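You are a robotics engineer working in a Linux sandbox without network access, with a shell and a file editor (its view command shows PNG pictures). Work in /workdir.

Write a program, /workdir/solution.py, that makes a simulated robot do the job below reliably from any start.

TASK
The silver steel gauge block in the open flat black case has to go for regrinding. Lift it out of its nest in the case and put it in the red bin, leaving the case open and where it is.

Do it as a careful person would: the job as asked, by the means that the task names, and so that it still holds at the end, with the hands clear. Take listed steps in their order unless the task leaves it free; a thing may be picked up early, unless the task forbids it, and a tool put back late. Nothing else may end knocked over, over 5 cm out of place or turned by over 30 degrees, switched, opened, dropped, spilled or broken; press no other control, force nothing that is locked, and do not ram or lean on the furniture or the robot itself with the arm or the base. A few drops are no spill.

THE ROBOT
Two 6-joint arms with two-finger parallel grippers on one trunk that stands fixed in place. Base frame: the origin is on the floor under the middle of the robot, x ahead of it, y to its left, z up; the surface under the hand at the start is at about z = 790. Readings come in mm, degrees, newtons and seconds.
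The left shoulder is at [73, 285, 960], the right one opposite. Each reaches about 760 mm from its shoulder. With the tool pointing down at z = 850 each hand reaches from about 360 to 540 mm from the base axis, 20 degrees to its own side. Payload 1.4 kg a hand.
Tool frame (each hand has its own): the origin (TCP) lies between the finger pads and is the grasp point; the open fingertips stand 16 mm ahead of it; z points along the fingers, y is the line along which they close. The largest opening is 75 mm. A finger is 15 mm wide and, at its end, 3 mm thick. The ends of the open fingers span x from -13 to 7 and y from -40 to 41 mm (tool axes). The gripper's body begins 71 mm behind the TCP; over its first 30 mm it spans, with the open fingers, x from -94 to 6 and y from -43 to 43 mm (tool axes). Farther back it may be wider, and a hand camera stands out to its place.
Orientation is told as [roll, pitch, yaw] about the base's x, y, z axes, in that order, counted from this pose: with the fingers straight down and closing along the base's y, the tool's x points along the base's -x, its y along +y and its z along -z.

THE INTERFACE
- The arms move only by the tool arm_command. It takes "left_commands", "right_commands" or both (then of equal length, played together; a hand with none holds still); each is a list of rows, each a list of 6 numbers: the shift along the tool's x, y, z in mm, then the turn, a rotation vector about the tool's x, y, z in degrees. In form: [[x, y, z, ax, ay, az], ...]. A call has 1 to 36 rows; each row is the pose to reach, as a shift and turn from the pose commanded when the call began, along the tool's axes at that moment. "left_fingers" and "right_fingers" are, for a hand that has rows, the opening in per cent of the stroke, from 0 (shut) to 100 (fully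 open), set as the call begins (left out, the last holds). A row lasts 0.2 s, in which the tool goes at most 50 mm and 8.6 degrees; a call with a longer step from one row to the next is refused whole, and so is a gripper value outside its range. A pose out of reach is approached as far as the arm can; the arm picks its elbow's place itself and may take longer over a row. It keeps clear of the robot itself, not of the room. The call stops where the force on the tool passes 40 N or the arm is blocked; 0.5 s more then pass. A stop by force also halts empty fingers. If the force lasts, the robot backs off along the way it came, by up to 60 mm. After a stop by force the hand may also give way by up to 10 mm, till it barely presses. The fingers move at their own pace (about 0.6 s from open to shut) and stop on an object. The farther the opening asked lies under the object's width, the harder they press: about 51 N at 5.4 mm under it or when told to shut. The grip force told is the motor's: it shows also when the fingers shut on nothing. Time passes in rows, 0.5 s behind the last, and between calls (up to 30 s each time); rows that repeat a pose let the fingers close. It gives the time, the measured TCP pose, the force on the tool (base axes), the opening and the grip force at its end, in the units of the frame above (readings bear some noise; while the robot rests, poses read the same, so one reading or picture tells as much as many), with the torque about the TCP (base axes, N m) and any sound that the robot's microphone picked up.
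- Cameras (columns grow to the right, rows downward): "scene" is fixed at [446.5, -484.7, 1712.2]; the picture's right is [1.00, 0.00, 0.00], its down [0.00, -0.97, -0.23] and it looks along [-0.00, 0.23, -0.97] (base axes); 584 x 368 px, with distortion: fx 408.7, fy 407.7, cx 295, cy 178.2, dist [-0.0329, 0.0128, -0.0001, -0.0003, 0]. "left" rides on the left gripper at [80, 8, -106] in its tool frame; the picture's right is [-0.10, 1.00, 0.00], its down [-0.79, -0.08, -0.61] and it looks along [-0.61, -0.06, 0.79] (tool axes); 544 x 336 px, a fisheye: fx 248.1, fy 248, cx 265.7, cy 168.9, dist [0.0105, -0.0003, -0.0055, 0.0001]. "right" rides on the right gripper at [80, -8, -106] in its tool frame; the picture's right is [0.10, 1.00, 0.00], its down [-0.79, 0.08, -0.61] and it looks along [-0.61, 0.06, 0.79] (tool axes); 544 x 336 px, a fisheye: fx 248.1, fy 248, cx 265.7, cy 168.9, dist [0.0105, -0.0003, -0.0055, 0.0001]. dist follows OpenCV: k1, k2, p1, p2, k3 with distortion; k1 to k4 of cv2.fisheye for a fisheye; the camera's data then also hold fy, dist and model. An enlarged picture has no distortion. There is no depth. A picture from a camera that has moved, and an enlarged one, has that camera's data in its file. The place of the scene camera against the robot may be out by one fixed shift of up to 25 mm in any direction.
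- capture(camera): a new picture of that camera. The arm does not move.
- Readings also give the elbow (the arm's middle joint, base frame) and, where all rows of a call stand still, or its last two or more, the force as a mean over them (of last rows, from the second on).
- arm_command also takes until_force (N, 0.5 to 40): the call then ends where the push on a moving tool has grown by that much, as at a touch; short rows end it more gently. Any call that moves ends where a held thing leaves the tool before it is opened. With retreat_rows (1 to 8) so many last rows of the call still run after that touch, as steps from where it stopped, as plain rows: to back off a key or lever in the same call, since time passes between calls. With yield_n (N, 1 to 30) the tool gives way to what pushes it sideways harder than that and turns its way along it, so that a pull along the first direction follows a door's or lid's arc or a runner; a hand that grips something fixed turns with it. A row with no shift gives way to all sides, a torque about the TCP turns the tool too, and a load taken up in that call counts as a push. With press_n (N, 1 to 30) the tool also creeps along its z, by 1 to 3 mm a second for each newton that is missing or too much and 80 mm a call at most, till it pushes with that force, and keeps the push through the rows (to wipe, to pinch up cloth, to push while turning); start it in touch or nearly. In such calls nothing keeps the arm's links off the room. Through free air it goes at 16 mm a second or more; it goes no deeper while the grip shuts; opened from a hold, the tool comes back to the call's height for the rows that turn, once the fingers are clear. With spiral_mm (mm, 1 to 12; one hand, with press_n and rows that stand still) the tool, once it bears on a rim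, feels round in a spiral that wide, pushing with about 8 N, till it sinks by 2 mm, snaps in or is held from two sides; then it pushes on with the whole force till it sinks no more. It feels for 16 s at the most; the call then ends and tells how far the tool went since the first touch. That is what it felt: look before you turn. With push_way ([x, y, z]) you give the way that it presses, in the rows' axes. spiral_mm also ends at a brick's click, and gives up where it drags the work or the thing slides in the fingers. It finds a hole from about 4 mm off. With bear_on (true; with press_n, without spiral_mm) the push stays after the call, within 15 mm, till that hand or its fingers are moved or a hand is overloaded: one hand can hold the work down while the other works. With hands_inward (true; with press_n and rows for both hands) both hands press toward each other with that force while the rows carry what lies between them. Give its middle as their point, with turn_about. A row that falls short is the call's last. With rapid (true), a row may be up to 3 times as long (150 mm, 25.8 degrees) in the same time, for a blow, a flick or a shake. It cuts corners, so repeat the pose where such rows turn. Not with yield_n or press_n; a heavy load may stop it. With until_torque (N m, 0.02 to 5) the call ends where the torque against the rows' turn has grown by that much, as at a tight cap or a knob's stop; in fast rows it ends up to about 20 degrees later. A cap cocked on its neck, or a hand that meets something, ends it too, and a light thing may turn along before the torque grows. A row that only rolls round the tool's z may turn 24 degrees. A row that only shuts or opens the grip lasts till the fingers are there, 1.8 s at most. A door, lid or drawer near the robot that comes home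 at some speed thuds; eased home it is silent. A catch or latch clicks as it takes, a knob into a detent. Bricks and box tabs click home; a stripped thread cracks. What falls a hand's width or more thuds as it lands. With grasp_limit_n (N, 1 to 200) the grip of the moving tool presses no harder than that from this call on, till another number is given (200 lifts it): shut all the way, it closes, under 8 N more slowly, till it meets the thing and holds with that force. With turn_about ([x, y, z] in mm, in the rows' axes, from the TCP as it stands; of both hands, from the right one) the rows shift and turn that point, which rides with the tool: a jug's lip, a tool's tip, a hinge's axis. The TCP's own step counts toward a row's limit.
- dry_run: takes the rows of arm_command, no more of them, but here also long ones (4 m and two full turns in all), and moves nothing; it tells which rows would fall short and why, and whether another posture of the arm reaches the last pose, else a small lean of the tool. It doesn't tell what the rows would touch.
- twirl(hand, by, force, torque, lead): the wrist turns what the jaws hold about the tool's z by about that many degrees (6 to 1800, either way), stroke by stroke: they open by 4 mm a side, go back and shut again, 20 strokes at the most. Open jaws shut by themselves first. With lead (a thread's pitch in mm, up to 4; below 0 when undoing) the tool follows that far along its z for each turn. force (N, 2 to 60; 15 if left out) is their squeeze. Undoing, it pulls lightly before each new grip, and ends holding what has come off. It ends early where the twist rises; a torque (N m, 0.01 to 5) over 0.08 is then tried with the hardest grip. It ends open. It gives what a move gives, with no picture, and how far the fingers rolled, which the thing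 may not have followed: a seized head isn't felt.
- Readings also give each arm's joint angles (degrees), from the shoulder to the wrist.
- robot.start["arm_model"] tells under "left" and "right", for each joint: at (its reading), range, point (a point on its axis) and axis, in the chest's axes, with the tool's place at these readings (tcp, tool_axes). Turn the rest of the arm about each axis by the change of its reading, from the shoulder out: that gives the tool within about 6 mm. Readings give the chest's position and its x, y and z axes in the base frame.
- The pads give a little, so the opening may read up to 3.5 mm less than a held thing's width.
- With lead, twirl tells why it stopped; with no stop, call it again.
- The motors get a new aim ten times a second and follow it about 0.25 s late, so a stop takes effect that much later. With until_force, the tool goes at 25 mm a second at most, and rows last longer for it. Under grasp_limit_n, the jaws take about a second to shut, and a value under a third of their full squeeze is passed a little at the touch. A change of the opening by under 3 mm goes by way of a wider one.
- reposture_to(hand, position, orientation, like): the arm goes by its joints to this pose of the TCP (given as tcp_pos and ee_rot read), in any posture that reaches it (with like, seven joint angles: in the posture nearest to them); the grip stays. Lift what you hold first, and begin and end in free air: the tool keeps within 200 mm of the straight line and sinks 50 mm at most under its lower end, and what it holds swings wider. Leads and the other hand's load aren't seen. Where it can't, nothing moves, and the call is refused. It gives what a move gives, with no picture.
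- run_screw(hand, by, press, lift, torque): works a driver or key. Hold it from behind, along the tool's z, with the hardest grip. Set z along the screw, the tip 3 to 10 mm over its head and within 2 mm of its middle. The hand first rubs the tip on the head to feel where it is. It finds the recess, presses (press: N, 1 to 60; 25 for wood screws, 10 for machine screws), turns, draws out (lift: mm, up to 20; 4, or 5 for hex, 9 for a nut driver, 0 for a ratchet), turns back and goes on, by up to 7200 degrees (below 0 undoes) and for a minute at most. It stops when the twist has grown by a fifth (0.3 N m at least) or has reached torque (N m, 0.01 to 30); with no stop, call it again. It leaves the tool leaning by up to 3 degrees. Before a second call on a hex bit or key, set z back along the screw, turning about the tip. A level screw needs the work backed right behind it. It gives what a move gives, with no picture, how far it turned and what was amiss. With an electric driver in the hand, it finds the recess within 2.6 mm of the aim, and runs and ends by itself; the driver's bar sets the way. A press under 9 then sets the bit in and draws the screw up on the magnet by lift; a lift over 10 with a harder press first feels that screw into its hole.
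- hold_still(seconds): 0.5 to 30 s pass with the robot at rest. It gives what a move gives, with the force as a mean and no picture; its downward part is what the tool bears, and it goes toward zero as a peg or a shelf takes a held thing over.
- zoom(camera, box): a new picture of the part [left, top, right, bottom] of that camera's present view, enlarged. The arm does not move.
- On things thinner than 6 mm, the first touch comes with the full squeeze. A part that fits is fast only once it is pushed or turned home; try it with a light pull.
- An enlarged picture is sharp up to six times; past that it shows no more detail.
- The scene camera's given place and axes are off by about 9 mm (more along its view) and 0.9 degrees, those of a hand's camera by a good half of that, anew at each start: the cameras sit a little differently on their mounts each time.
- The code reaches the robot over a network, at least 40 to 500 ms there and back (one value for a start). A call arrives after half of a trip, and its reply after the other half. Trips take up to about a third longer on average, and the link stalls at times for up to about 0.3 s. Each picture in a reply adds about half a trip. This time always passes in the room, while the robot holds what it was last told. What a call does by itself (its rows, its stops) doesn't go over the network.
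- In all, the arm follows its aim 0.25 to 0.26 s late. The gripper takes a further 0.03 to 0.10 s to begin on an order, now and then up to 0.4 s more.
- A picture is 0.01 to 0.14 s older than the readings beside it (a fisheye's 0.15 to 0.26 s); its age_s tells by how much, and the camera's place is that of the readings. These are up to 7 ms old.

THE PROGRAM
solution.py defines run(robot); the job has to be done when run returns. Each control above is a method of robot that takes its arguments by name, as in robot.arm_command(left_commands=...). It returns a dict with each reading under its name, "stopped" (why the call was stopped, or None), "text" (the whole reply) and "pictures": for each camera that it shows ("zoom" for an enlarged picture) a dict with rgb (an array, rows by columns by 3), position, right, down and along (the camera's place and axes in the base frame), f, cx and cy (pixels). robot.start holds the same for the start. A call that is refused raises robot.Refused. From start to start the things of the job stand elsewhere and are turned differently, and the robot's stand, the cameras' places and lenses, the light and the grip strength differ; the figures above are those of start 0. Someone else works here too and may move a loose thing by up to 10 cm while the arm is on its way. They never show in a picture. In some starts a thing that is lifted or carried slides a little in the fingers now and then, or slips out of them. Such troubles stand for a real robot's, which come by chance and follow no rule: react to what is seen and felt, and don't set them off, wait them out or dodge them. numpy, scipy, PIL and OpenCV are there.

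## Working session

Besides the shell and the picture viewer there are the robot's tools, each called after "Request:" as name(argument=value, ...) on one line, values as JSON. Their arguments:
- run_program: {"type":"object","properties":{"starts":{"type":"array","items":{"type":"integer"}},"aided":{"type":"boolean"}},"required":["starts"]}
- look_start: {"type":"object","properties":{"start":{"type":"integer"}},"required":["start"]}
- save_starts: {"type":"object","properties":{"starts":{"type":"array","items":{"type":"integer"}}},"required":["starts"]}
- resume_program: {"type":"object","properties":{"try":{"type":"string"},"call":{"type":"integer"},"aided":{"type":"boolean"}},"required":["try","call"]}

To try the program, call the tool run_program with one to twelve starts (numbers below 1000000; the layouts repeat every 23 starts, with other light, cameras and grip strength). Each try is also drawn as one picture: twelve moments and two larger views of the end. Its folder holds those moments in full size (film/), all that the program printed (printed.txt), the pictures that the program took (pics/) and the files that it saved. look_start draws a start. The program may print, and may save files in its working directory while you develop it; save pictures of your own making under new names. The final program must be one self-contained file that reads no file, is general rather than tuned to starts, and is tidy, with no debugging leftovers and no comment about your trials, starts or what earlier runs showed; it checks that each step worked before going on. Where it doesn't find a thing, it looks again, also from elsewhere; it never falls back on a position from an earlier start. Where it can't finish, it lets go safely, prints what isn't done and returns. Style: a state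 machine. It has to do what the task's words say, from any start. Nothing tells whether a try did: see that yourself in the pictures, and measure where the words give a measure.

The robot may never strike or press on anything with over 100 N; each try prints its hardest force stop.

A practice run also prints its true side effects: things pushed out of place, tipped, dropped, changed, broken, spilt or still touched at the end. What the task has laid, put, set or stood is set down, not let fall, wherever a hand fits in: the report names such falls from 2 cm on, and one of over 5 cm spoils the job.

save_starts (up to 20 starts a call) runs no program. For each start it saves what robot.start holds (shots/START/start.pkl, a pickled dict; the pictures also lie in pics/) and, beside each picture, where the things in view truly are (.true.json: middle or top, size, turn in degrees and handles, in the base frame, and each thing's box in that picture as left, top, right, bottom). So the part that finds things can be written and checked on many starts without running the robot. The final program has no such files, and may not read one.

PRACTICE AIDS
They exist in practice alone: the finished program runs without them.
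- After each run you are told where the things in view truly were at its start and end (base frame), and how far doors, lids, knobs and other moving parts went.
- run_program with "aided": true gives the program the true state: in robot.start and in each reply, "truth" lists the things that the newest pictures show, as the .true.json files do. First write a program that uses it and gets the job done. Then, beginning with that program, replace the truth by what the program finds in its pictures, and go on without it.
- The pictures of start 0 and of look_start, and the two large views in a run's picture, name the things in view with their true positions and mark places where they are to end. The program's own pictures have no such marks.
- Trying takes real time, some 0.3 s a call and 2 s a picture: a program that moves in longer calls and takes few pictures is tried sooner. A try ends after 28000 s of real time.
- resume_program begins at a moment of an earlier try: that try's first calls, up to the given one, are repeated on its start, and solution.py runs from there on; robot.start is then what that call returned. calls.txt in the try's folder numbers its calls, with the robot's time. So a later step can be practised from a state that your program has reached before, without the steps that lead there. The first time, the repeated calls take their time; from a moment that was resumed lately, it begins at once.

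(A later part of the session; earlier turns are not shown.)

```bash
cd /workdir && cat dev/p2_vision.py
```

```text
# ---------------------------------------------------------------- vision

Fit = namedtuple("Fit", "pose share count")   # share and count of outline points that lie on edges


def sample(image, uv):
    return map_coordinates(image, [uv[..., 1], uv[..., 0]], order=1, mode="nearest")


def grow(mask, pixels):
    return cv2.dilate(mask, cv2.getStructuringElement(cv2.MORPH_ELLIPSE, (2 * pixels + 1,) * 2))


class View:
    """A picture with its camera model and a mask of the pixels that show nothing of the room."""

    def __init__(self, picture):
        rgb = cv2.GaussianBlur(np.asarray(picture["rgb"], np.float32), (0, 0), 0.8)
        self.red, self.green, self.blue = cv2.split(rgb)
        self.height, self.width = self.red.shape
        u, _, v = np.linalg.svd(np.column_stack([picture["right"], picture["down"], picture["along"]]))
        self.pose = Pose(picture["position"], u @ v)
        self.focal = np.array([picture["f"], picture.get("fy", picture["f"])])
        self.centre = np.array([picture["cx"], picture["cy"]])
        self.fisheye = picture.get("model") == "fisheye"
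        self.dist = picture.get("dist", np.zeros(4))
        self.hidden = np.zeros(self.red.shape, np.float32)
        if self.fisheye:
            rows, columns = np.indices(self.red.shape)
            self.hidden[np.hypot(columns - self.centre[0], rows - self.centre[1]) > 1.05 * self.focal[0]] = 1

    def project(self, points):
        q = self.pose.local(points)
        xy, z, k = q[..., :2], q[..., 2:], self.dist
        r = np.maximum(np.linalg.norm(xy, axis=-1, keepdims=True), 1e-9)
        if self.fisheye:
            angle = np.arctan2(r, z)
            s = np.minimum(angle, 1.4) ** 2
            scale = angle / r * (1 + s * (k[0] + s * (k[1] + s * (k[2] + s * k[3]))))
        else:
            z = np.maximum(z, 1.0)
            s = np.minimum((r / z) ** 2, 1.5)
            scale = (1 + s * (k[0] + s * k[1])) / z
        return self.centre + self.focal * xy * scale

    def shows(self, uv, margin=3):
        inside = ((uv > margin) & (uv < np.array([self.width, self.height]) - 1 - margin)).all(-1)
        return inside & (sample(self.hidden, uv) < 0.5)

    def hide(self, solids, margin):
        """Blank out convex solids, each given by its corners."""
        mask = np.zeros(self.red.shape, np.uint8)
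        for corners in solids:
            uv = np.clip(self.project(corners), -2e4, 2e4)
            cv2.fillConvexPoly(mask, cv2.convexHull(np.round(uv).astype(np.int32)), 1)
        self.hidden = np.maximum(self.hidden, grow(mask, margin))

    def from_above(self, image, plane, half, step):
        """The image laid onto a plane, a square round its origin: values, validity, local x and y."""
        x, y = np.meshgrid(*[np.arange(-half, half + step / 2, step)] * 2)
        uv = self.project(plane(np.dstack([x, y, 0 * x])))
        return sample(image, uv), self.shows(uv, 1), x, y

    def warmth(self):
        """Red minus blue, scaled so that the wooden table reads 1 and anything grey near 0."""
        warm = self.red - self.blue
        wood = (warm > 0.35 * self.red) & (self.green - self.blue > 0.45 * warm) & (self.red > 70)
        return warm / (np.median(warm[wood]) if wood.sum() > 100 else 100.0)

    def redness(self):
        return (self.red - 2 * self.green + self.blue) / (self.red + 10)


def fit_outline(view, shape, pose, image, reaches, spread, contrast, prior=None):
    """Move a shape till its silhouette lies on edges where the image falls towards the outside.

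    reaches: the search width in pixels of each round; spread: how far (x, y, z, three angles)
    the pose may plausibly differ from the prior; contrast: the least slope that counts as an edge.
    """
    prior, firmness = prior or pose, np.asarray(spread, float) ** -2
    inliers = np.zeros(1, bool)
    for reach in reaches:
        uv = view.project(pose(shape.points))
        tangent = view.project(pose(shape.points + 0.5 * shape.directions)) - uv
        normal = tangent[:, ::-1] * [1, -1] / np.maximum(np.linalg.norm(tangent, axis=1, keepdims=True), 1e-9)
        mask = shape.mask(view, pose).astype(np.float32)
        side = sample(mask, uv - 1.8 * normal) - sample(mask, uv + 1.8 * normal)
        use = (abs(side) > 0.7) & view.shows(uv)
        if use.sum() < 8:
            return Fit(pose, 0.0, 0)
        points, uv, normal = shape.points[use], uv[use], (normal * np.sign(side)[:, None])[use]

        offsets = np.arange(-reach - 1, reach + 1.1, 0.5)
        probes = uv[:, None] + offsets[:, None] * normal[:, None]
        profile = sample(image, probes)
        offsets = offsets[2:-2]
        slope = (profile[:, :-4] - profile[:, 4:]) / 2 * view.shows(probes[:, 2:-2], 1)
        peak = np.clip(np.argmax(slope * np.exp(-0.5 * (offsets / reach) ** 2), 1), 1, len(offsets) - 2)
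        before, best, after = (slope[np.arange(len(peak)), peak + i] for i in (-1, 0, 1))
        between = 0.5 * (before - after) / np.minimum(before - 2 * best + after, -1e-9)
        miss, found = offsets[peak] + 0.5 * np.clip(between, -1, 1), best > contrast

        jacobian = np.column_stack([((view.project(pose.nudged(0.1 * e)(points)) - uv) * normal).sum(1) / 0.1
                                    for e in np.eye(6)])
        pull, step = pose.step_to(prior), np.zeros(6)
        for scale in np.geomspace(reach, max(0.7, reach / 5), 6):
            weight = 0.3 * found / (scale * (1 + ((miss - jacobian @ step) / scale) ** 2)) ** 2
            step = np.linalg.solve(jacobian.T @ (jacobian * weight[:, None]) + np.diag(firmness),
                                   jacobian.T @ (weight * miss) + firmness * pull)
        pose, inliers = pose.nudged(step), found & (abs(miss - jacobian @ step) < 1.8)
    return Fit(pose, inliers.mean(), int(inliers.sum()))


def slide_over(view, shape, votes, starts):
    """From each start, slide a shape over the table till it covers the most votes; best first."""
    shrink = 3 if view.fisheye else 2
    small = cv2.resize(votes[:view.height // shrink * shrink, :view.width // shrink * shrink], None,
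                       fx=1 / shrink, fy=1 / shrink, interpolation=cv2.INTER_AREA)
    moves = np.vstack([np.diag([1, 1, 0.6]), -np.diag([1, 1, 0.6])])

    def covered(pose):
        return float((small * shape.mask(view, pose, shrink)).sum())

    results = []
    for pose in starts:
        best = covered(pose)
        for step in (24, 10, 4):
            for _ in range(12):
                score, trial = max(((covered(p), p) for p in (pose.slid(*m) for m in step * moves)),
                                   key=lambda item: item[0])
                if score <= best:
                    break
                best, pose = score, trial
        results.append((best, pose))
    return [pose for _, pose in sorted(results, key=lambda item: -item[0])]


def best_outline(view, shape, poses, image, votes):
    """Refine rough poses on the edges and return the fit that covers the most votes, if it is sound."""
    reaches = (16, 12, 8, 6, 4, 3, 3) if view.fisheye else (5, 3, 3)
    spread = (25, 25, 10, 3, 3, 15) if view.fisheye else (25, 25, 15, 0.7, 0.7, 15)
    fits = [fit_outline(view, shape, pose, image, reaches, spread, 0.04) for pose in poses]
    covered = [votes[shape.mask(view, fit.pose) > 0] for fit in fits]
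    fit, inside = max(zip(fits, covered), key=lambda item: item[1].sum())
    sound = fit.count >= 25 and fit.share > (0.6 if view.fisheye else 0.3)
    return fit if sound and (inside > 0.5).sum() > 6 * (inside < -0.5).sum() else None


def bin_images(view):
    """An image that is high on the bin, label included, and each pixel's vote for being bin."""
    redness = view.redness()
    outlines, _ = cv2.findContours((redness > 0.25).astype(np.uint8), cv2.RETR_EXTERNAL, cv2.CHAIN_APPROX_SIMPLE)
    filled = cv2.drawContours(np.zeros(redness.shape, np.uint8), outlines, -1, 1, -1)
    image = np.clip(2.5 * redness, -0.3, 1)
    image[cv2.erode(filled, np.ones((5, 5), np.uint8)) > 0] = 1
    against = np.where(view.fisheye | (view.warmth() > 0.5), -1.0, -0.1)
    return image, (np.where(filled > 0, 1.0, against) * (1 - view.hidden)).astype(np.float32)


def find_bin(view, table, guess=None):
    """Search the whole view for the red bin."""
    image, votes = bin_images(view)
    middle = table.slid(*table.local([*WORK_AREA.mean(0), TABLE_Z])[:2])
    red, valid, x, y = view.from_above(view.redness(), middle.slid(0, 0, z=BIN_HEIGHT / 2), 480, 6)
    blob = (red > 0.4) & valid & in_work_area(middle(np.dstack([x, y, 0 * x])))
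    if blob.sum() < 60:
        return None
    best = np.argmax(cv2.GaussianBlur(blob.astype(np.float32), (0, 0), 10))
    starts = [middle.slid(x.flat[best], y.flat[best], yaw) for yaw in range(0, 360, 45)]
    poses = slide_over(view, BIN_SHAPE, votes, starts + ([guess] if guess else []))[:2]
    return best_outline(view, BIN_SHAPE, poses + [poses[0].slid(0, 0, 180)], image, votes)


def follow_bin(view, bin_pose):
    """Refit the bin close to where it was last seen; None if it is not there."""
    image, votes = bin_images(view)
    fit = fit_outline(view, BIN_SHAPE, bin_pose, image, (24, 16, 12, 8, 6, 4, 3, 3), (7, 7, 5, 1.5, 1.5, 2), 0.04)
    mask = BIN_SHAPE.mask(view, fit.pose)
    wrong = (votes[mask > 0] < -0.5).sum() + (votes[grow(mask, 30) > mask] > 0.5).sum()
    return fit if fit.share > 0.6 and wrong < 0.08 * (votes[mask > 0] > 0.5).sum() else None


def case_images(view):
    """An image that is high on the black case, and each pixel's vote for being case."""
    warmth = view.warmth()
    votes = np.clip(5 * (0.45 - warmth), -1, 1) * (1 - view.hidden)
    return -view.red / 128, votes.astype(np.float32)


def find_case(view, around):
    """Search for the open case round a frame on the table that lies in or near its tray."""
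    image, votes = case_images(view)
    starts = [around.slid(0, 0, yaw).slid(0, y) for yaw in range(0, 360, 45) for y in (-35, 35)]
    return best_outline(view, CASE_SHAPE, slide_over(view, CASE_SHAPE, votes, starts)[:3], image, votes)


def follow_case(view, case):
    """Refit the case close to where it was last seen; None if it is not there."""
    image, votes = case_images(view)
    return best_outline(view, CASE_SHAPE, slide_over(view, CASE_SHAPE, votes, [case]), image, votes)


def steel_image(view):
    """The steel's top outshines black plastic, wood and red plastic alike in the blue channel."""
    return np.log(view.blue + 15)


def spot_blocks(view, floor, half, least=0.12):
    """Block-sized bright rectangles on a floor, round its origin: (contrast, top pose), best first."""
    step, plane = (1.0 if half < 130 else 2.0), floor.slid(0, 0, z=BLOCK[2])
    image, valid, x, y = view.from_above(steel_image(view), plane, half, step)
    u, v = np.meshgrid(*[np.arange(-26, 26.1, step)] * 2)
    long, wide = BLOCK[:2] / 2

    def mean(region):
        return cv2.filter2D(image, -1, region.astype(np.float32) / region.sum())

    yaws, scores = np.arange(0, 180, 12), []
    for yaw in np.radians(yaws):
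        a, b = u * np.cos(yaw) + v * np.sin(yaw), v * np.cos(yaw) - u * np.sin(yaw)
        core = (abs(a) < long - 1.5) & (abs(b) < wide - 1.5)
        inner = [mean(core & (i * a >= 0) & (j * b >= 0)) for i in (-1, 1) for j in (-1, 1)]
        outer = [mean((abs(i * p - size - 4.5) < 2.6) & (abs(q) < span))
                 for i in (-1, 1) for p, size, q, span in ((a, long, b, wide), (b, wide, a, long))]
        scores.append((np.min(inner, 0) + np.mean(inner, 0) - np.max(outer, 0) - np.mean(outer, 0)) / 2
                      * (np.min(inner, 0) > np.max(outer, 0)))
    score = np.max(scores, 0) * cv2.erode(valid.astype(np.uint8), np.ones((int(24 / step),) * 2, np.uint8))
    peaks = np.flatnonzero((score > least) & (score == maximum_filter(score, int(30 / step))))
    turn = yaws[np.argmax(scores, 0)]
    spots = [(score.flat[i], plane.slid(x.flat[i], y.flat[i], turn.flat[i])) for i in peaks]
    return sorted(spots, key=lambda spot: -spot[0])


def fit_block(view, block, height_spread, tilt_spread):
    """Fit the block's top face; None if its edges are not there."""
    pixels_per_mm = view.focal[0] / np.linalg.norm(block.p - view.pose.p)
    reaches = np.maximum(np.array([4, 3, 2, 1.2, 0.8, 0.5]) * pixels_per_mm, 2.5).round()
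    fit = fit_outline(view, BLOCK_SHAPE, block, steel_image(view), reaches,
                      (10, 10, height_spread, tilt_spread, tilt_spread, 15), 0.02)
    return fit if fit.share > 0.6 and fit.count > 25 else None


def in_tray(case, point):
    return bool((abs(case.local(point)[:2]) < TRAY[:2] - TRAY_WALL).all())


def in_bin(bin_pose, point):
    return bool((abs(bin_pose.local(point)[:2]) < BIN_INSIDE).all())


def case_places(view):
    """Frames on the table where the case may be: at block-like spots on black, then at black patches."""
    middle, step = TABLE.slid(*WORK_AREA.mean(0)), 5
    warmth, valid, x, y = view.from_above(view.warmth(), middle, 480, step)
    red = view.from_above(view.red, middle, 480, step)[0]
    wood = valid & (warmth > 0.6)
    if not wood.any():
        return []
    black = cv2.GaussianBlur((valid & (warmth < 0.5) & (red < 0.7 * np.median(red[wood]))).astype(np.float32), (0, 0), 7)
    patch = black * (cv2.blur(wood.astype(np.float32), (61, 61)) > 0.4) * in_work_area(middle(np.dstack([x, y, 0 * x])))
    spots = [(contrast, sample(patch, (middle.local([block.p])[:, :2] - x[0, 0]) / step)[0], block)
             for contrast, block in spot_blocks(view, middle.slid(0, 0, z=FLOOR), 420, 0.25)]
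    spots = sorted((spot for spot in spots if spot[1] > 0.25), key=lambda spot: -spot[0] * spot[1])
    peaks = np.flatnonzero((patch > 0.5) & (patch == maximum_filter(patch, 40)))
    return ([block.slid(0, 0, z=-BLOCK[2] - FLOOR) for _, _, block in spots[:2]]
            + [middle.slid(x.flat[i], y.flat[i]) for i in sorted(peaks, key=lambda i: -patch.flat[i])[:2]])


def fit_fingers(view, tool, gap):
    """Fit the fingertips' outline against the table or the bin; None if it is not clear."""
    fingers = [finger_sections(gap, side) for side in (-1, 1)]
    shape = Shape([face for sections in fingers for face in prism(*sections[:2])], 1.5)
    ends = shape.points[:, 2] > FINGER[1, 0] + 1
    shape.points, shape.directions = shape.points[ends], shape.directions[ends]
    image, spread = -view.warmth() - view.red / 256, (5, 5, 5, 0.5, 0.5, 0.5)
    starts = [tool.slid(x, y) for x in (-7, 0, 7) for y in (-6, 0, 6)]
    fit = max((fit_outline(view, shape, start, image, (10, 8, 6, 4, 3, 3), spread, 0.08, tool) for start in starts),
              key=lambda fit: fit.count)
    return fit if fit.share > 0.8 else None


def hand_solids(gap, holding):
    """Convex pieces, in tool axes, that cover what the hand camera sees of the hand."""
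    solids = [BODY.reshape(-1, 3)]
    for side in (-1, 1):
        sections = finger_sections(gap, side)
        solids += [np.vstack(pair) for pair in zip(sections, sections[1:])]
    if holding:
        solids.append(np.vstack([rectangle(20, gap / 2, z) + [2, 0, 0] for z in (-4, 30)]))
    return solids
```

```bash
cd /workdir && cat dev/p3_plan.py dev/p4_job.py
```

```text
# ---------------------------------------------------------------- reach and planning

ARM_BASE = np.array([60.0, -300.0, 960.0])   # on the right arm's first axis, at shoulder height
SHOULDER_OUT, UPPER_ARM, FOREARM, FOREARM_BEND, WRIST_LINK = 20.0, 264.0, 252.2, 13.8, 74.0
WRIST = np.array([-44.0, 0.0, -166.3])       # where the last two axes meet, in tool axes
DOWN = np.diag([-1.0, 1.0, -1.0])            # the tool pointing down, closing along y
PAD = np.array([2.0, 0.0, 11.0])             # the middle of the pads' hold on a low thing
NEAR = 24.0                                  # height of the last look over the grasp
RELEASE_OPENING = 12.0

Plan = namedtuple("Plan", "poses gap cost clearance")   # poses: goal to entry, in the thing's frame


def short(value, wanted):
    return np.maximum(wanted - value, 0)


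def bearing(points):
    return np.degrees(np.arctan2(points[..., 1] - ARM_BASE[1], points[..., 0] - ARM_BASE[0]))


def attitude(heading, tilt, lean, roll):
    """Tool axes for fingers tilted along a heading, leant across it and rolled about themselves."""
    heading, tilt, lean, roll = np.broadcast_arrays(heading, tilt, lean, roll)
    aim = Rotation.from_euler("ZYX", np.stack([heading, -tilt, lean], -1).reshape(-1, 3), degrees=True)
    spin = Rotation.from_euler("z", -roll.reshape(-1, 1), degrees=True)
    return (aim * spin).as_matrix().reshape(tilt.shape + (3, 3)) @ DOWN


def pose_at(stance):
    """The pose for a stance: x, y, z, then tilt, lean and roll as seen from the arm's base."""
    stance = np.asarray(stance, float)
    return Pose(stance[:3], attitude(bearing(stance), *stance[3:]))


def stance_of(pose):
    turn = Rotation.from_matrix(rotation([0, 0, -bearing(pose.p)]) @ pose.R @ DOWN)
    return np.r_[pose.p, turn.as_euler("YXZ", degrees=True) * [-1, 1, -1]]


def strain(p, R):
    """How far poses lie beyond the right arm's easy reach, roughly in mm; 0 within it."""
    wrist = p + R @ WRIST - ARM_BASE
    swing = np.arctan2(wrist[..., 1], wrist[..., 0])
    c, s, z = np.cos(swing), np.sin(swing), R[..., 2]
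    pitch = np.arctan2(z[..., 0] * c + z[..., 1] * s, -z[..., 2])
    lean = np.degrees(np.arcsin(np.clip(z[..., 1] * c - z[..., 0] * s, -1, 1)))
    unrolled = -np.stack([np.cos(pitch) * c, np.cos(pitch) * s, np.sin(pitch)], -1)
    roll = np.degrees(np.arccos(np.clip((unrolled * R[..., 0]).sum(-1), -1, 1)))
    out = np.hypot(wrist[..., 0], wrist[..., 1]) - WRIST_LINK * np.sin(pitch) - SHOULDER_OUT
    up = wrist[..., 2] + WRIST_LINK * np.cos(pitch)
    span = np.hypot(out, up)
    forearm = np.arctan2(out, up) + np.arccos(np.clip((FOREARM ** 2 + span ** 2 - UPPER_ARM ** 2)
                                                      / (2 * FOREARM * span), -1, 1))
    bend = 180 - np.degrees(pitch + forearm) - FOREARM_BEND
    return (short(502, span) + short(span, 250)
            + 3 * (short(82, abs(bend)) + short(108, roll) + short(65, abs(lean))))


def hand_spheres():
    """The shut hand as spheres in tool axes: centres, radii, and the side whose finger carries each."""
    def chain(corners, radius, side, spacing):
        points = np.vstack([np.linspace(a, b, 1 + int(np.linalg.norm(np.subtract(b, a)) / spacing), endpoint=False)
                            for a, b in zip(corners, corners[1:])])
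        return np.column_stack([points, np.full(len(points), radius), np.full(len(points), side)])

    parts = [chain(np.vstack([plate, plate[0]]), 0, 0, 17) for plate in BODY]
    for side in (-1, 1):
        sections = finger_sections(0, side)
        parts.append(chain(np.vstack([sections[::-1, 3], sections[:, 2], sections[-1, 3]]), 0, side, 11))
    parts.append(chain([(-44, 0, -85), (-44, 0, -150)], 30, 0, 18))                    # motor
    parts.append(chain([(-10, -3, -117), (80, -8, -115)], 6, 0, 13))                   # camera rod
    parts.append([(86, -8, -114, 16, 0), (-80, 0, -92, 17, 0), (*WRIST, 38, 0), (-44, 0, -200, 40, 0)])
    spheres = np.vstack(parts).astype(np.float32)
    return spheres[:, :3], spheres[:, 3], spheres[:, 4:] * np.float32([0, 0.5, 0])


HAND, HAND_RADII, HAND_PER_GAP = hand_spheres()
FINGERTIPS = HAND[:, 2] > 15


def placed(points, p, R, frame):
    """Tool points at many poses, in a frame's axes."""
    turn = np.swapaxes(frame.R.T @ R, -1, -2).astype(np.float32)
    return points.astype(np.float32) @ turn + frame.local(p)[..., None, :].astype(np.float32)


def corner_distance(*beyond):
    """Signed distance to the solid in which all the given coordinates are negative."""
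    outside = np.sqrt(sum(np.maximum(b, 0) ** 2 for b in beyond))
    return outside + np.minimum(np.maximum.reduce(beyond), 0)


def outside_bin(points):
    x, y, z = np.moveaxis(points, -1, 0)
    return corner_distance(abs(x) - BIN_RIM[0], abs(y) - BIN_RIM[1], z - BIN_HEIGHT)


def inside_bin(points):
    x, y, z = np.moveaxis(points, -1, 0)
    top, side, front = z - BIN_HEIGHT, BIN_INSIDE[0] - abs(x), BIN_INSIDE[1] + y
    return np.minimum.reduce([corner_distance(np.minimum(side, BIN_INSIDE[1] - BIN_LEDGE - y), top),
                              corner_distance(front, z - BIN_FRONT),
                              corner_distance(front - BIN_LEDGE, side - BIN_LEDGE, top)])


def outside_lid(points):
    x, y, z = np.moveaxis(points, -1, 0)
    return corner_distance(abs(x) - LID_LENGTH / 2 - 3, abs(y) - TRAY[1], abs(z + 5) - 6)


def outside_tray_wall(points):
    x, y, z = np.moveaxis(points, -1, 0)
    across = corner_distance(abs(x) - TRAY[0], abs(y) - TRAY[1])
    return corner_distance(abs(across + TRAY_WALL / 2) - TRAY_WALL / 2, z - TRAY[2])


def minimise(cost, seeds, spread, rounds=22):
    """Cross-entropy search from each seed; cost takes one parameter set a row."""
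    rng, results = np.random.default_rng(0), []
    for mean in np.array(seeds, float):
        covariance = np.diag(np.square(spread, dtype=float))
        for _ in range(rounds):
            trials = rng.multivariate_normal(mean, covariance, 160)
            elite = trials[np.argsort(cost(trials))[:24]]
            covariance = 0.6 * covariance + 0.4 * (elite - mean).T @ (elite - mean) / len(elite)
            mean = elite.mean(0)
        results.append(mean)
    results = np.array(results)
    return results[np.argmin(cost(results))]


def plan_vantage(lens, points, nearest):
    """A pose in free air from which the hand camera has the points in clear view, from above.

    lens is a hand view set in tool axes; nearest is the least distance wanted from the points.
    """
    free = np.pad(grow(lens.hidden, 10)[15:-15, 15:-15] < 0.5, 15)
    depth = cv2.distanceTransform((~free).astype(np.uint8), cv2.DIST_L2, 3)
    middle = points.mean(0)

    def cost(X):
        p, R = X[:, :3], attitude(bearing(X), *X[:, 3:].T)
        uv = lens.project((points - p[:, None]) @ R)
        unseen = sample(depth, uv) + np.linalg.norm(uv - np.clip(uv, 0, [lens.width, lens.height]), axis=-1)
        sight = p + R @ lens.pose.p - middle
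        distance = np.linalg.norm(sight, axis=1)
        return (5 * strain(p, R) + 5 * short(p[:, 2], TRAVEL_Z + 10) + unseen.mean(1) + 0.1 * abs(distance - nearest)
                + 0.3 * np.degrees(np.arccos(sight[:, 2] / distance)) + 0.15 * abs(X[:, 4:]).sum(1) + short(40, abs(X[:, 3])))

    return pose_at(minimise(cost, [[middle[0] - 90, middle[1], TRAVEL_Z + 25, 15, 0, 0]], [50, 40, 25, 10, 8, 15], 30))


def plan_grasp(block, case, bin_pose):
    """The best way down to the block: it is pinched across a side, the hand tilted clear of lid and bin."""
    shares = np.r_[0, np.linspace(0, 1, 7)]
    rise = np.r_[0, np.linspace(NEAR, TRAVEL_Z - block.p[2] - 8, 7)]

    def plan_for(heading, width):
        def path(X):
            tilt, lean, along, slack, back, aside, more_tilt = X.T[..., None]
            R = attitude(0, tilt + shares * more_tilt, lean, 0)
            points = HAND + HAND_PER_GAP * (width + 2 * slack[..., None])
            p = np.stack([along - R[:, :1, 0] @ PAD + shares * back, shares * aside - R[:, :1, 1] @ PAD,
                          rise - BLOCK[2] - (points[:, FINGERTIPS] * R[:, :1, 2]).sum(-1).min(1, keepdims=True)], -1)
            turn = rotation([0, 0, heading])
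            return p @ turn.T, turn @ R, points[:, None]

        def rate(X):
            p, R, points = path(X)
            p, R = block(p), block.R @ R

            def room(distance, frame):
                return (distance(placed(points, p, R, frame)) - HAND_RADII).min((1, 2))

            tall = room(outside_bin, bin_pose)
            low = X[:, 3]
            if case:
                tall = np.minimum(tall, room(outside_lid, case @ LID))
                low = np.minimum(low, room(outside_tray_wall, case))
            tall = np.minimum(tall, room(lambda q: q[..., 2] + BLOCK[2] + 50 * (HAND[:, 2] > -20), block))
            cost = (5 * strain(p, R).max(1) + short(tall, 22) + 6 * short(tall, 8) + 2 * short(low, 9) + 6 * short(low, 2)
                    + abs(X) @ [0.2, 2, 0.8, 0, 0.02, 0.02, 0.1] + short(9, X[:, 3]) + 0.5 * (width - BLOCK[1]))
            return cost, np.minimum(tall, low)

        best = minimise(lambda X: rate(X)[0], [[25, 0, 0, 6, -40, 0, 0]], [14, 3, 3, 2, 35, 35, 6])[None]
        (p,), (R,), _ = path(best)
        return Plan([Pose(*pose) for pose in zip(p, R)], width + 2 * best[0, 3], *np.ravel(rate(best)))

    outward = block.R.T @ (block.p - ARM_BASE)
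    headings = [h for h in (0, 90, 180, 270) if (rotation([0, 0, -h]) @ outward)[0] > -0.4 * np.linalg.norm(outward)]
    return min((plan_for(h, BLOCK[0] if h % 180 else BLOCK[1]) for h in headings), key=lambda plan: plan.cost)


def plan_release(bin_pose, held, gap):
    """The best way into the bin, down to where the held block (its top, in tool axes) meets the floor."""
    block = held(np.vstack([rectangle(*BLOCK[:2] / 2, z) for z in (0, -BLOCK[2])]))
    points = np.vstack([HAND + HAND_PER_GAP * (gap + RELEASE_OPENING), block])
    radii = np.r_[HAND_RADII, np.zeros(len(block))].astype(np.float32)
    lowest = np.vstack([(HAND + HAND_PER_GAP * gap)[FINGERTIPS], block])
    outward = bin_pose.R.T @ (bin_pose.p - ARM_BASE)
    heading, shares = np.degrees(np.arctan2(outward[1], outward[0])), np.linspace(0, 1, 8)

    def path(X):
        x, y, above, tilt, lean, roll, dx, dy, more_tilt, more_lean = X.T[..., None]
        R = attitude(heading, tilt + shares * more_tilt, lean + shares * more_lean, roll)
        z = FLOOR + np.maximum(above, 0) - (R[:, 0, 2] @ lowest.T).min(1, keepdims=True)
        return np.stack([x + shares * dx, y + shares * dy, z + shares * (TRAVEL_Z - TABLE_Z - z)], -1), R

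    def rate(X):
        p, R = path(X)
        room = (inside_bin(placed(points, p, R, Pose())) - radii).min(-1)
        fall = p[:, 0, 2] + R[:, 0, 2] @ block.mean(0) - FLOOR - BLOCK[2] / 2
        cost = (5 * strain(bin_pose(p), bin_pose.R @ R).max(1) + 6 * short(room.min(1), 8) + short(room.min(1), 22)
                + 0.3 * short(room, 25).mean(1) + 0.4 * fall + 2 * short(14, fall)
                + abs(X) @ [0, 0.01, 0.4, 0, 0.08, 0.02, 0.02, 0.02, 0.05, 0.05])
        return cost, room.min(1)

    seeds = [[0, 0, 0, 20, 0, roll, 0, 0, 5, 0] for roll in (-90, -45, 0, 45, 90)]
    best = minimise(lambda X: rate(X)[0], seeds, [25, 40, 6, 12, 10, 20, 25, 25, 8, 6])[None]
    (p,), (R,) = path(best)
    return Plan([Pose(*pose) for pose in zip(p, R)], gap + RELEASE_OPENING, *np.ravel(rate(best)))


# ---------------------------------------------------------------- the robot

STROKE = 75.0
ROW_MM, ROW_DEGREES, MAX_ROWS = 26.0, 4.8, 33
LEFT_REST = np.array([290.0, 270.0, 1000.0])
REST = pose_at([290, -330, 1000, 5, 0, 0])
ASIDE = [pose_at([230, -440, 1010, 0, 0, 0]), pose_at([250, -170, 1010, 0, 0, 0])]
SWEEP = [pose_at([x, y, 1020, 20, 0, 0]) for x, y in ((450, -120), (470, -330), (420, -510), (390, 20))]


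def read_pose(reading, hand):
    turn = Rotation.from_euler("xyz", reading[f"{hand}_ee_rot"], degrees=True)
    return Pose(reading[f"{hand}_tcp_pos"], turn.as_matrix() @ DOWN)


def rows_for(start, poses):
    steps = (start.inverse() @ pose for pose in poses)
    return [np.r_[step.p, rotation_vector(step.R)].round(3).tolist() for step in steps]


class Arm:
    """The right arm, its gripper and its camera."""

    def __init__(self, robot):
        self.robot, self.reading = robot, robot.start
        self.commanded = self.pose
        self.told_mount = self.pose.inverse() @ View(robot.start["pictures"]["right"]).pose
        self.mount, self.calibrated = self.told_mount, False
        self.picture = robot.start["pictures"]["right"]
        self.holding = False

    @property
    def pose(self):
        return read_pose(self.reading, "right")

    @property
    def gap(self):
        return self.reading["right_finger_gap"]

    def play(self, poses, **options):
        """Send one call; False if it did not run to its end."""
        self.reading = self.robot.arm_command(right_commands=rows_for(self.commanded, poses), **options)
        whole = not self.reading["stopped"] and "out of reach" not in self.reading["text"]
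        self.commanded = poses[-1] if whole else self.pose
        return whole

    def move(self, *waypoints, pace=1.0, **options):
        """Go smoothly through the waypoints; False if the arm was stopped on the way."""
        stances = np.array([stance_of(pose) for pose in (self.commanded, *waypoints)])
        legs = np.diff(stances, axis=0)
        turns = abs(np.diff(bearing(stances))) + np.linalg.norm(legs[:, 3:], axis=1)
        rows = np.maximum(np.linalg.norm(legs[:, :3], axis=1) / ROW_MM, turns / ROW_DEGREES) / pace
        marks = np.r_[0, np.cumsum(rows + 1e-6)]
        t = np.linspace(0, 1, int(marks[-1]) + 3)[1:]
        poses = [pose_at([np.interp(at, marks, column) for column in stances.T])
                 for at in marks[-1] * t * t * (3 - 2 * t)]
        poses.append(poses[-1])
        return all(self.play(poses[i:i + MAX_ROWS], **options) for i in range(0, len(poses), MAX_ROWS))

    def travel(self, goal):
        """Rise clear of everything on the table if need be, then go to a pose in free air."""
        here = stance_of(self.commanded)
        if here[2] > TRAVEL_Z - 12:
            return self.move(goal)
        lifts = [pose_at(np.r_[here[:2] - back * (here[:2] - ARM_BASE[:2]), TRAVEL_Z, here[3] + tilt, here[4:]])
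                 for back, tilt in ((0, 0), (0.02, 5), (0.05, 10), (0.1, 15))]
        return self.move(min(lifts, key=lambda pose: strain(pose.p, pose.R)), goal)

    def settle(self, goal, tolerance, tries):
        """Work off the joints' friction and sag till the reading is at the goal; returns the miss."""
        for _ in range(tries):
            miss = self.pose.step_to(goal)
            lead = goal.step_to(self.commanded) + miss
            if (abs(miss) < np.r_[tolerance, 1.5, 1.5, 1.5]).all() or np.linalg.norm(lead[:3]) > 20:
                break
            if not self.play([self.commanded.nudged(miss)] * 2):
                break
        return self.pose.step_to(goal)[:3]

    def set_gap(self, gap):
        self.play([self.commanded] * 4, right_fingers=float(np.clip(100 * gap / STROKE, 0, 100)))

    def view(self, picture):
        """A hand picture with the camera's measured mount, the hand itself blanked out."""
        view = View(picture)
        tool = view.pose @ self.told_mount.inverse()
        if view.fisheye and not self.calibrated and not self.holding:
            fingers = fit_fingers(view, tool, self.gap)
            if fingers:
                self.mount, self.calibrated = fingers.pose.inverse() @ view.pose, True
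        view.pose = tool @ self.mount
        view.hide([tool(solid) for solid in hand_solids(self.gap, self.holding)], 6 if self.calibrated else 18)
        return view

    def look(self):
        self.picture = self.robot.capture(camera="right")["pictures"]["right"]
        return self.view(self.picture)

    def look_closely(self, view, point, radius):
        """An enlargement of the part of the present view round a point."""
        u, v = view.project(point)
        half = max(40.0, radius * view.focal[0] / np.linalg.norm(point - view.pose.p))
        box = np.clip([u - half, v - half, u + half, v + half], 0, [view.width, view.height] * 2)
        return self.view(self.robot.zoom(camera="right", box=[int(b) for b in box])["pictures"]["zoom"])

    def vantage(self, points, nearest):
        lens = View(self.picture)
        lens.pose = self.mount
        lens.hide(hand_solids(self.gap, self.holding), 6)
        return plan_vantage(lens, points, nearest)


# ---------------------------------------------------------------- the job

def differs(a, b, mm, degrees):
    step = a.step_to(b)
    return np.linalg.norm(step[:3]) > mm or np.linalg.norm(step[3:]) > degrees


class Job:
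    """The state machine. Each state is a method that returns the name of the next one."""

    VISITS = 8   # how often a state may be entered before the job is given up

    def __init__(self, robot):
        self.robot, self.arm = robot, Arm(robot)
        self.bin = self.case = self.block = None   # poses as the hand camera last saw them
        self.bin_in_scene = None                   # the bin as the scene camera last saw it
        self.places = []                           # where to look for the block next
        self.plan = self.held = None
        self.problem = None

    def run(self):
        state, visits = "clear_left_arm", {}
        while state:
            visits[state] = visits.get(state, 0) + 1
            if visits[state] > self.VISITS:
                state = self.fail(f"no progress at the step '{state}'")
            print(f"{self.arm.reading['time']:6.1f} s  {state}")
            try:
                state = getattr(self, state)()
            except self.robot.Refused as refusal:
                state = None if state == "give_up" else self.fail(f"the robot refused a call: {refusal}")

    def fail(self, problem):
        self.problem = problem
        return "give_up"

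    # ------------------------------------------------------------ helpers

    def scene(self):
        return View(self.robot.capture(camera="scene")["pictures"]["scene"])

    def bin_has_moved(self):
        """Compare the bin with the last scene picture, and shift its known pose if it was moved."""
        fit = find_bin(self.scene(), TABLE, self.bin_in_scene)
        if not fit:
            return False
        before, self.bin_in_scene = self.bin_in_scene, fit.pose
        if before is None or np.linalg.norm((fit.pose.p - before.p)[:2]) < 12:
            return False
        self.bin = self.bin.nudged(np.r_[(fit.pose.p - before.p)[:2], 0, 0, 0, 0])
        return True

    def table_under(self, point):
        """The table plane as the hand camera last saw it, with its origin under a point."""
        table = self.case or self.bin or TABLE
        return table.slid(*table.local(point)[:2])

    def measure_block(self, view, rough, on_case):
        """The block's exact pose from an enlarged picture; firmer if the case in view fixes the floor."""
        close = self.arm.look_closely(view, rough.p, 32)
        fit = fit_block(close, rough, *((0.7, 0.3) if on_case else (6, 1.5)))
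        if fit:
            print("   block", fit.pose.p.round(1), round(fit.share, 2), rough.step_to(fit.pose).round(1))
        return fit.pose if fit else None

    def follow_block(self):
        """Look again and update case and block; False if they are no longer where they were."""
        view = self.arm.look()
        rough, on_case = self.block, self.case and in_tray(self.case, self.block.p)
        if on_case:
            case = follow_case(view, self.case)
            if not case or differs(case.pose, self.case, 22, 8):
                return False
            print("   case", case.pose.p.round(1), round(case.share, 2), case.count, self.case.step_to(case.pose).round(1))
            rough, self.case = case.pose @ self.case.inverse() @ self.block, case.pose
        block = self.measure_block(view, rough, on_case)
        self.block = block or rough
        return block is not None

    def still_holding(self):
        self.arm.holding = self.arm.gap > BLOCK[2] - 4
        return self.arm.holding

    def lost(self):
        print("the block has slipped out of the fingers")
        self.places = [self.table_under(self.arm.pose.p)]
        return "search"

    # ------------------------------------------------------------ states

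    def clear_left_arm(self):
        """Take the idle arm out of the way and out of the scene camera's view."""
        left = read_pose(self.arm.reading, "left")
        if left.p[1] < LEFT_REST[1] - 50:
            count = int(np.linalg.norm(LEFT_REST - left.p) / ROW_MM) + 1
            poses = [Pose(p, left.R) for p in np.linspace(left.p, LEFT_REST, count + 1)[1:]]
            self.arm.reading = self.robot.arm_command(left_commands=rows_for(left, poses))
        return "survey"

    def survey(self):
        """Get rough places of bin and case: from the scene camera, else from the hand camera."""
        bin_pose, places = None, []
        for pose, by_hand in [(None, False)] + [(p, False) for p in ASIDE] + [(p, True) for p in SWEEP]:
            if pose:
                self.arm.travel(pose)
            view = self.arm.look() if by_hand else self.scene()
            fit = None if bin_pose else find_bin(view, TABLE)
            if fit:
                bin_pose = fit.pose
                self.bin_in_scene = None if by_hand else fit.pose
            places = places or case_places(view)
            if bin_pose and (places or self.arm.holding):
                self.bin, self.places = TABLE.slid(*bin_pose.p[:2], TABLE.step_to(bin_pose)[5]), places
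                return "view_bin"
        return self.fail("the red bin was not found" if places else "the open case was not found")

    def view_bin(self):
        """Measure the bin with the hand camera."""
        self.arm.travel(self.arm.vantage(self.bin(BIN_SHAPE.corners), 280))
        if self.arm.holding and not self.still_holding():
            return self.lost()
        view = self.arm.look()
        fit = find_bin(view, TABLE, self.bin)
        if not fit:
            return "survey"
        print("   bin", fit.pose.p.round(1), TABLE.step_to(fit.pose)[3:].round(1), round(fit.share, 2), fit.count, "mount", self.arm.calibrated, self.arm.told_mount.step_to(self.arm.mount).round(1))
        aimed_well = np.linalg.norm(fit.pose.p - self.bin.p) < 70
        self.bin = fit.pose
        if not aimed_well:
            return "view_bin"
        return "enter_bin" if self.arm.holding else "view_block"

    def view_block(self):
        """Find the block, and the case round it, from above with the hand camera."""
        if not self.places:
            return "survey"
        place = self.places.pop(0)
        self.arm.travel(self.arm.vantage(place(rectangle(80, 90, 0)), 230))
        view = self.arm.look()
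        spots = spot_blocks(view, self.table_under(place.p).slid(0, 0, z=FLOOR), 125)
        around = [self.table_under(block.p) for _, block in spots[:1]] + [self.table_under(place.p)]
        case = next(filter(None, (find_case(view, frame) for frame in around)), None)
        if case:
            self.case = case.pose
            print("   case", case.pose.p.round(1), TABLE.step_to(case.pose)[3:].round(1), round(case.share, 2), case.count)
            spots = spot_blocks(view, self.table_under(place.p).slid(0, 0, z=FLOOR), 125)
            spots.sort(key=lambda spot: not in_tray(self.case, spot[1].p))
        for _, rough in spots[:3]:
            on_case = bool(case) and in_tray(self.case, rough.p)
            self.block = self.measure_block(view, rough if on_case else rough.slid(0, 0, z=-FLOOR), on_case)
            if self.block:
                return "approach"
        return "view_block"

    def approach(self):
        """Come down to just over the block in stages, looking again at each."""
        self.plan = plan_grasp(self.block, self.case, self.bin)
        print("   grasp", round(self.plan.cost), round(self.plan.clearance, 1), stance_of(self.block @ self.plan.poses[0]).round())
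        if self.plan.clearance < 0:
            return self.fail("the hand cannot get at the block where it lies")
        self.arm.set_gap(self.plan.gap)
        for stage in (7, 5, 3, 1):
            arrived = self.arm.move(self.block @ self.plan.poses[stage])
            moved = stage > 1 and self.bin_has_moved()
            if not arrived or moved or not self.follow_block():
                self.back_out(self.block, stage)
                self.places = [self.table_under(self.block.p)]
                return "view_bin" if moved else "view_block"
        return "grip"

    def back_out(self, frame, stage):
        """Leave along the planned way in, from a stage of it."""
        return self.arm.move(*[frame @ pose for pose in self.plan.poses[min(stage + 1, len(self.plan.poses) - 1):]])

    def grip(self):
        """Line the fingers up with the block, lower them to its floor and shut them."""
        tolerance = abs(self.block.R @ self.plan.poses[0].R @ [3.0, 0, 0]) + 1.2
        for _ in range(3):
            near = self.block @ self.plan.poses[1]
            miss = self.arm.settle(near, tolerance, 5)
            self.follow_block()
            off = (self.block @ self.plan.poses[1]).local(self.arm.pose.p)
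            print("   near", miss.round(1), off.round(1))
            if abs(off[1]) < 2.5:
                break
        goal = self.block @ self.plan.poses[0]
        self.arm.move(self.arm.commanded.nudged(self.arm.pose.step_to(goal)), pace=0.3)
        print("   down", self.arm.pose.step_to(goal).round(1), self.arm.reading["right_force"])
        miss = self.arm.settle(goal, tolerance + [1, 1, 0], 3)
        print("   at", miss.round(1), self.arm.reading["right_force"])
        self.arm.look()
        self.arm.set_gap(0)
        self.held = self.arm.pose.inverse() @ self.block
        self.held.p[1] = 0
        print("   gap", self.arm.gap)
        if min(abs(self.arm.gap + 1 - BLOCK[:2])) < 3.5:
            self.arm.holding = True
            return "lift"
        self.arm.set_gap(self.plan.gap)
        self.back_out(self.block, 0)
        self.places = [self.table_under(self.block.p)]
        return "view_block"

    def lift(self):
        """Lift the block straight out of its place and up to travelling height."""
        self.arm.move(self.block @ self.plan.poses[1], pace=0.4)
        if self.still_holding():
            self.back_out(self.block, 1)
        return "view_bin" if self.still_holding() else self.lost()

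    def enter_bin(self):
        """Lower the block to the floor of the bin, checking the bin's place on the way."""
        self.plan = plan_release(self.bin, self.held, self.arm.gap)
        print("   release", round(self.plan.cost), round(self.plan.clearance, 1), stance_of(self.bin @ self.plan.poses[0]).round())
        for stage in (7, 5, 2):
            arrived = self.arm.move(self.bin @ self.plan.poses[stage])
            if not self.still_holding():
                self.back_out(self.bin, stage)
                return self.lost()
            fit = follow_bin(self.arm.look(), self.bin)
            print("   bin", fit and (self.bin.step_to(fit.pose).round(1), round(fit.share, 2), fit.count))
            if not arrived or (not fit and stage > 2):
                self.back_out(self.bin, stage)
                return "view_bin"
            if fit:
                self.bin = fit.pose
        goal = self.bin @ self.plan.poses[0]
        self.arm.move(goal, pace=0.4)
        miss = self.arm.settle(goal, [6, 6, 2], 2)
        print("   at", miss.round(1), self.arm.reading["right_force"])
        return "release"

    def release(self):
        self.block = self.arm.pose @ self.held
        self.arm.set_gap(self.plan.gap)
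        self.arm.holding = False
        self.arm.look()
        self.back_out(self.bin, 0)
        return "verify"

    def verify(self):
        view = self.arm.look()
        self.arm.travel(self.arm.vantage(self.table_under(self.block.p)(rectangle(30, 30, FLOOR)), 260))
        view = self.arm.look()
        floor = self.bin.slid(*self.bin.local(self.block.p)[:2], z=FLOOR)
        print("   spots", [(round(c, 2), (b.p - self.block.p).round()) for c, b in spot_blocks(view, floor, 60)])
        return "finish"

    def search(self):
        self.arm.set_gap(STROKE)
        return "view_block"

    def finish(self):
        self.arm.travel(REST)
        self.scene()
        print("done: the gauge block lies in the red bin")

    def give_up(self):
        self.arm.travel(REST)
        print(f"not done: {self.problem}")


def run(robot):
    Job(robot).run()
```

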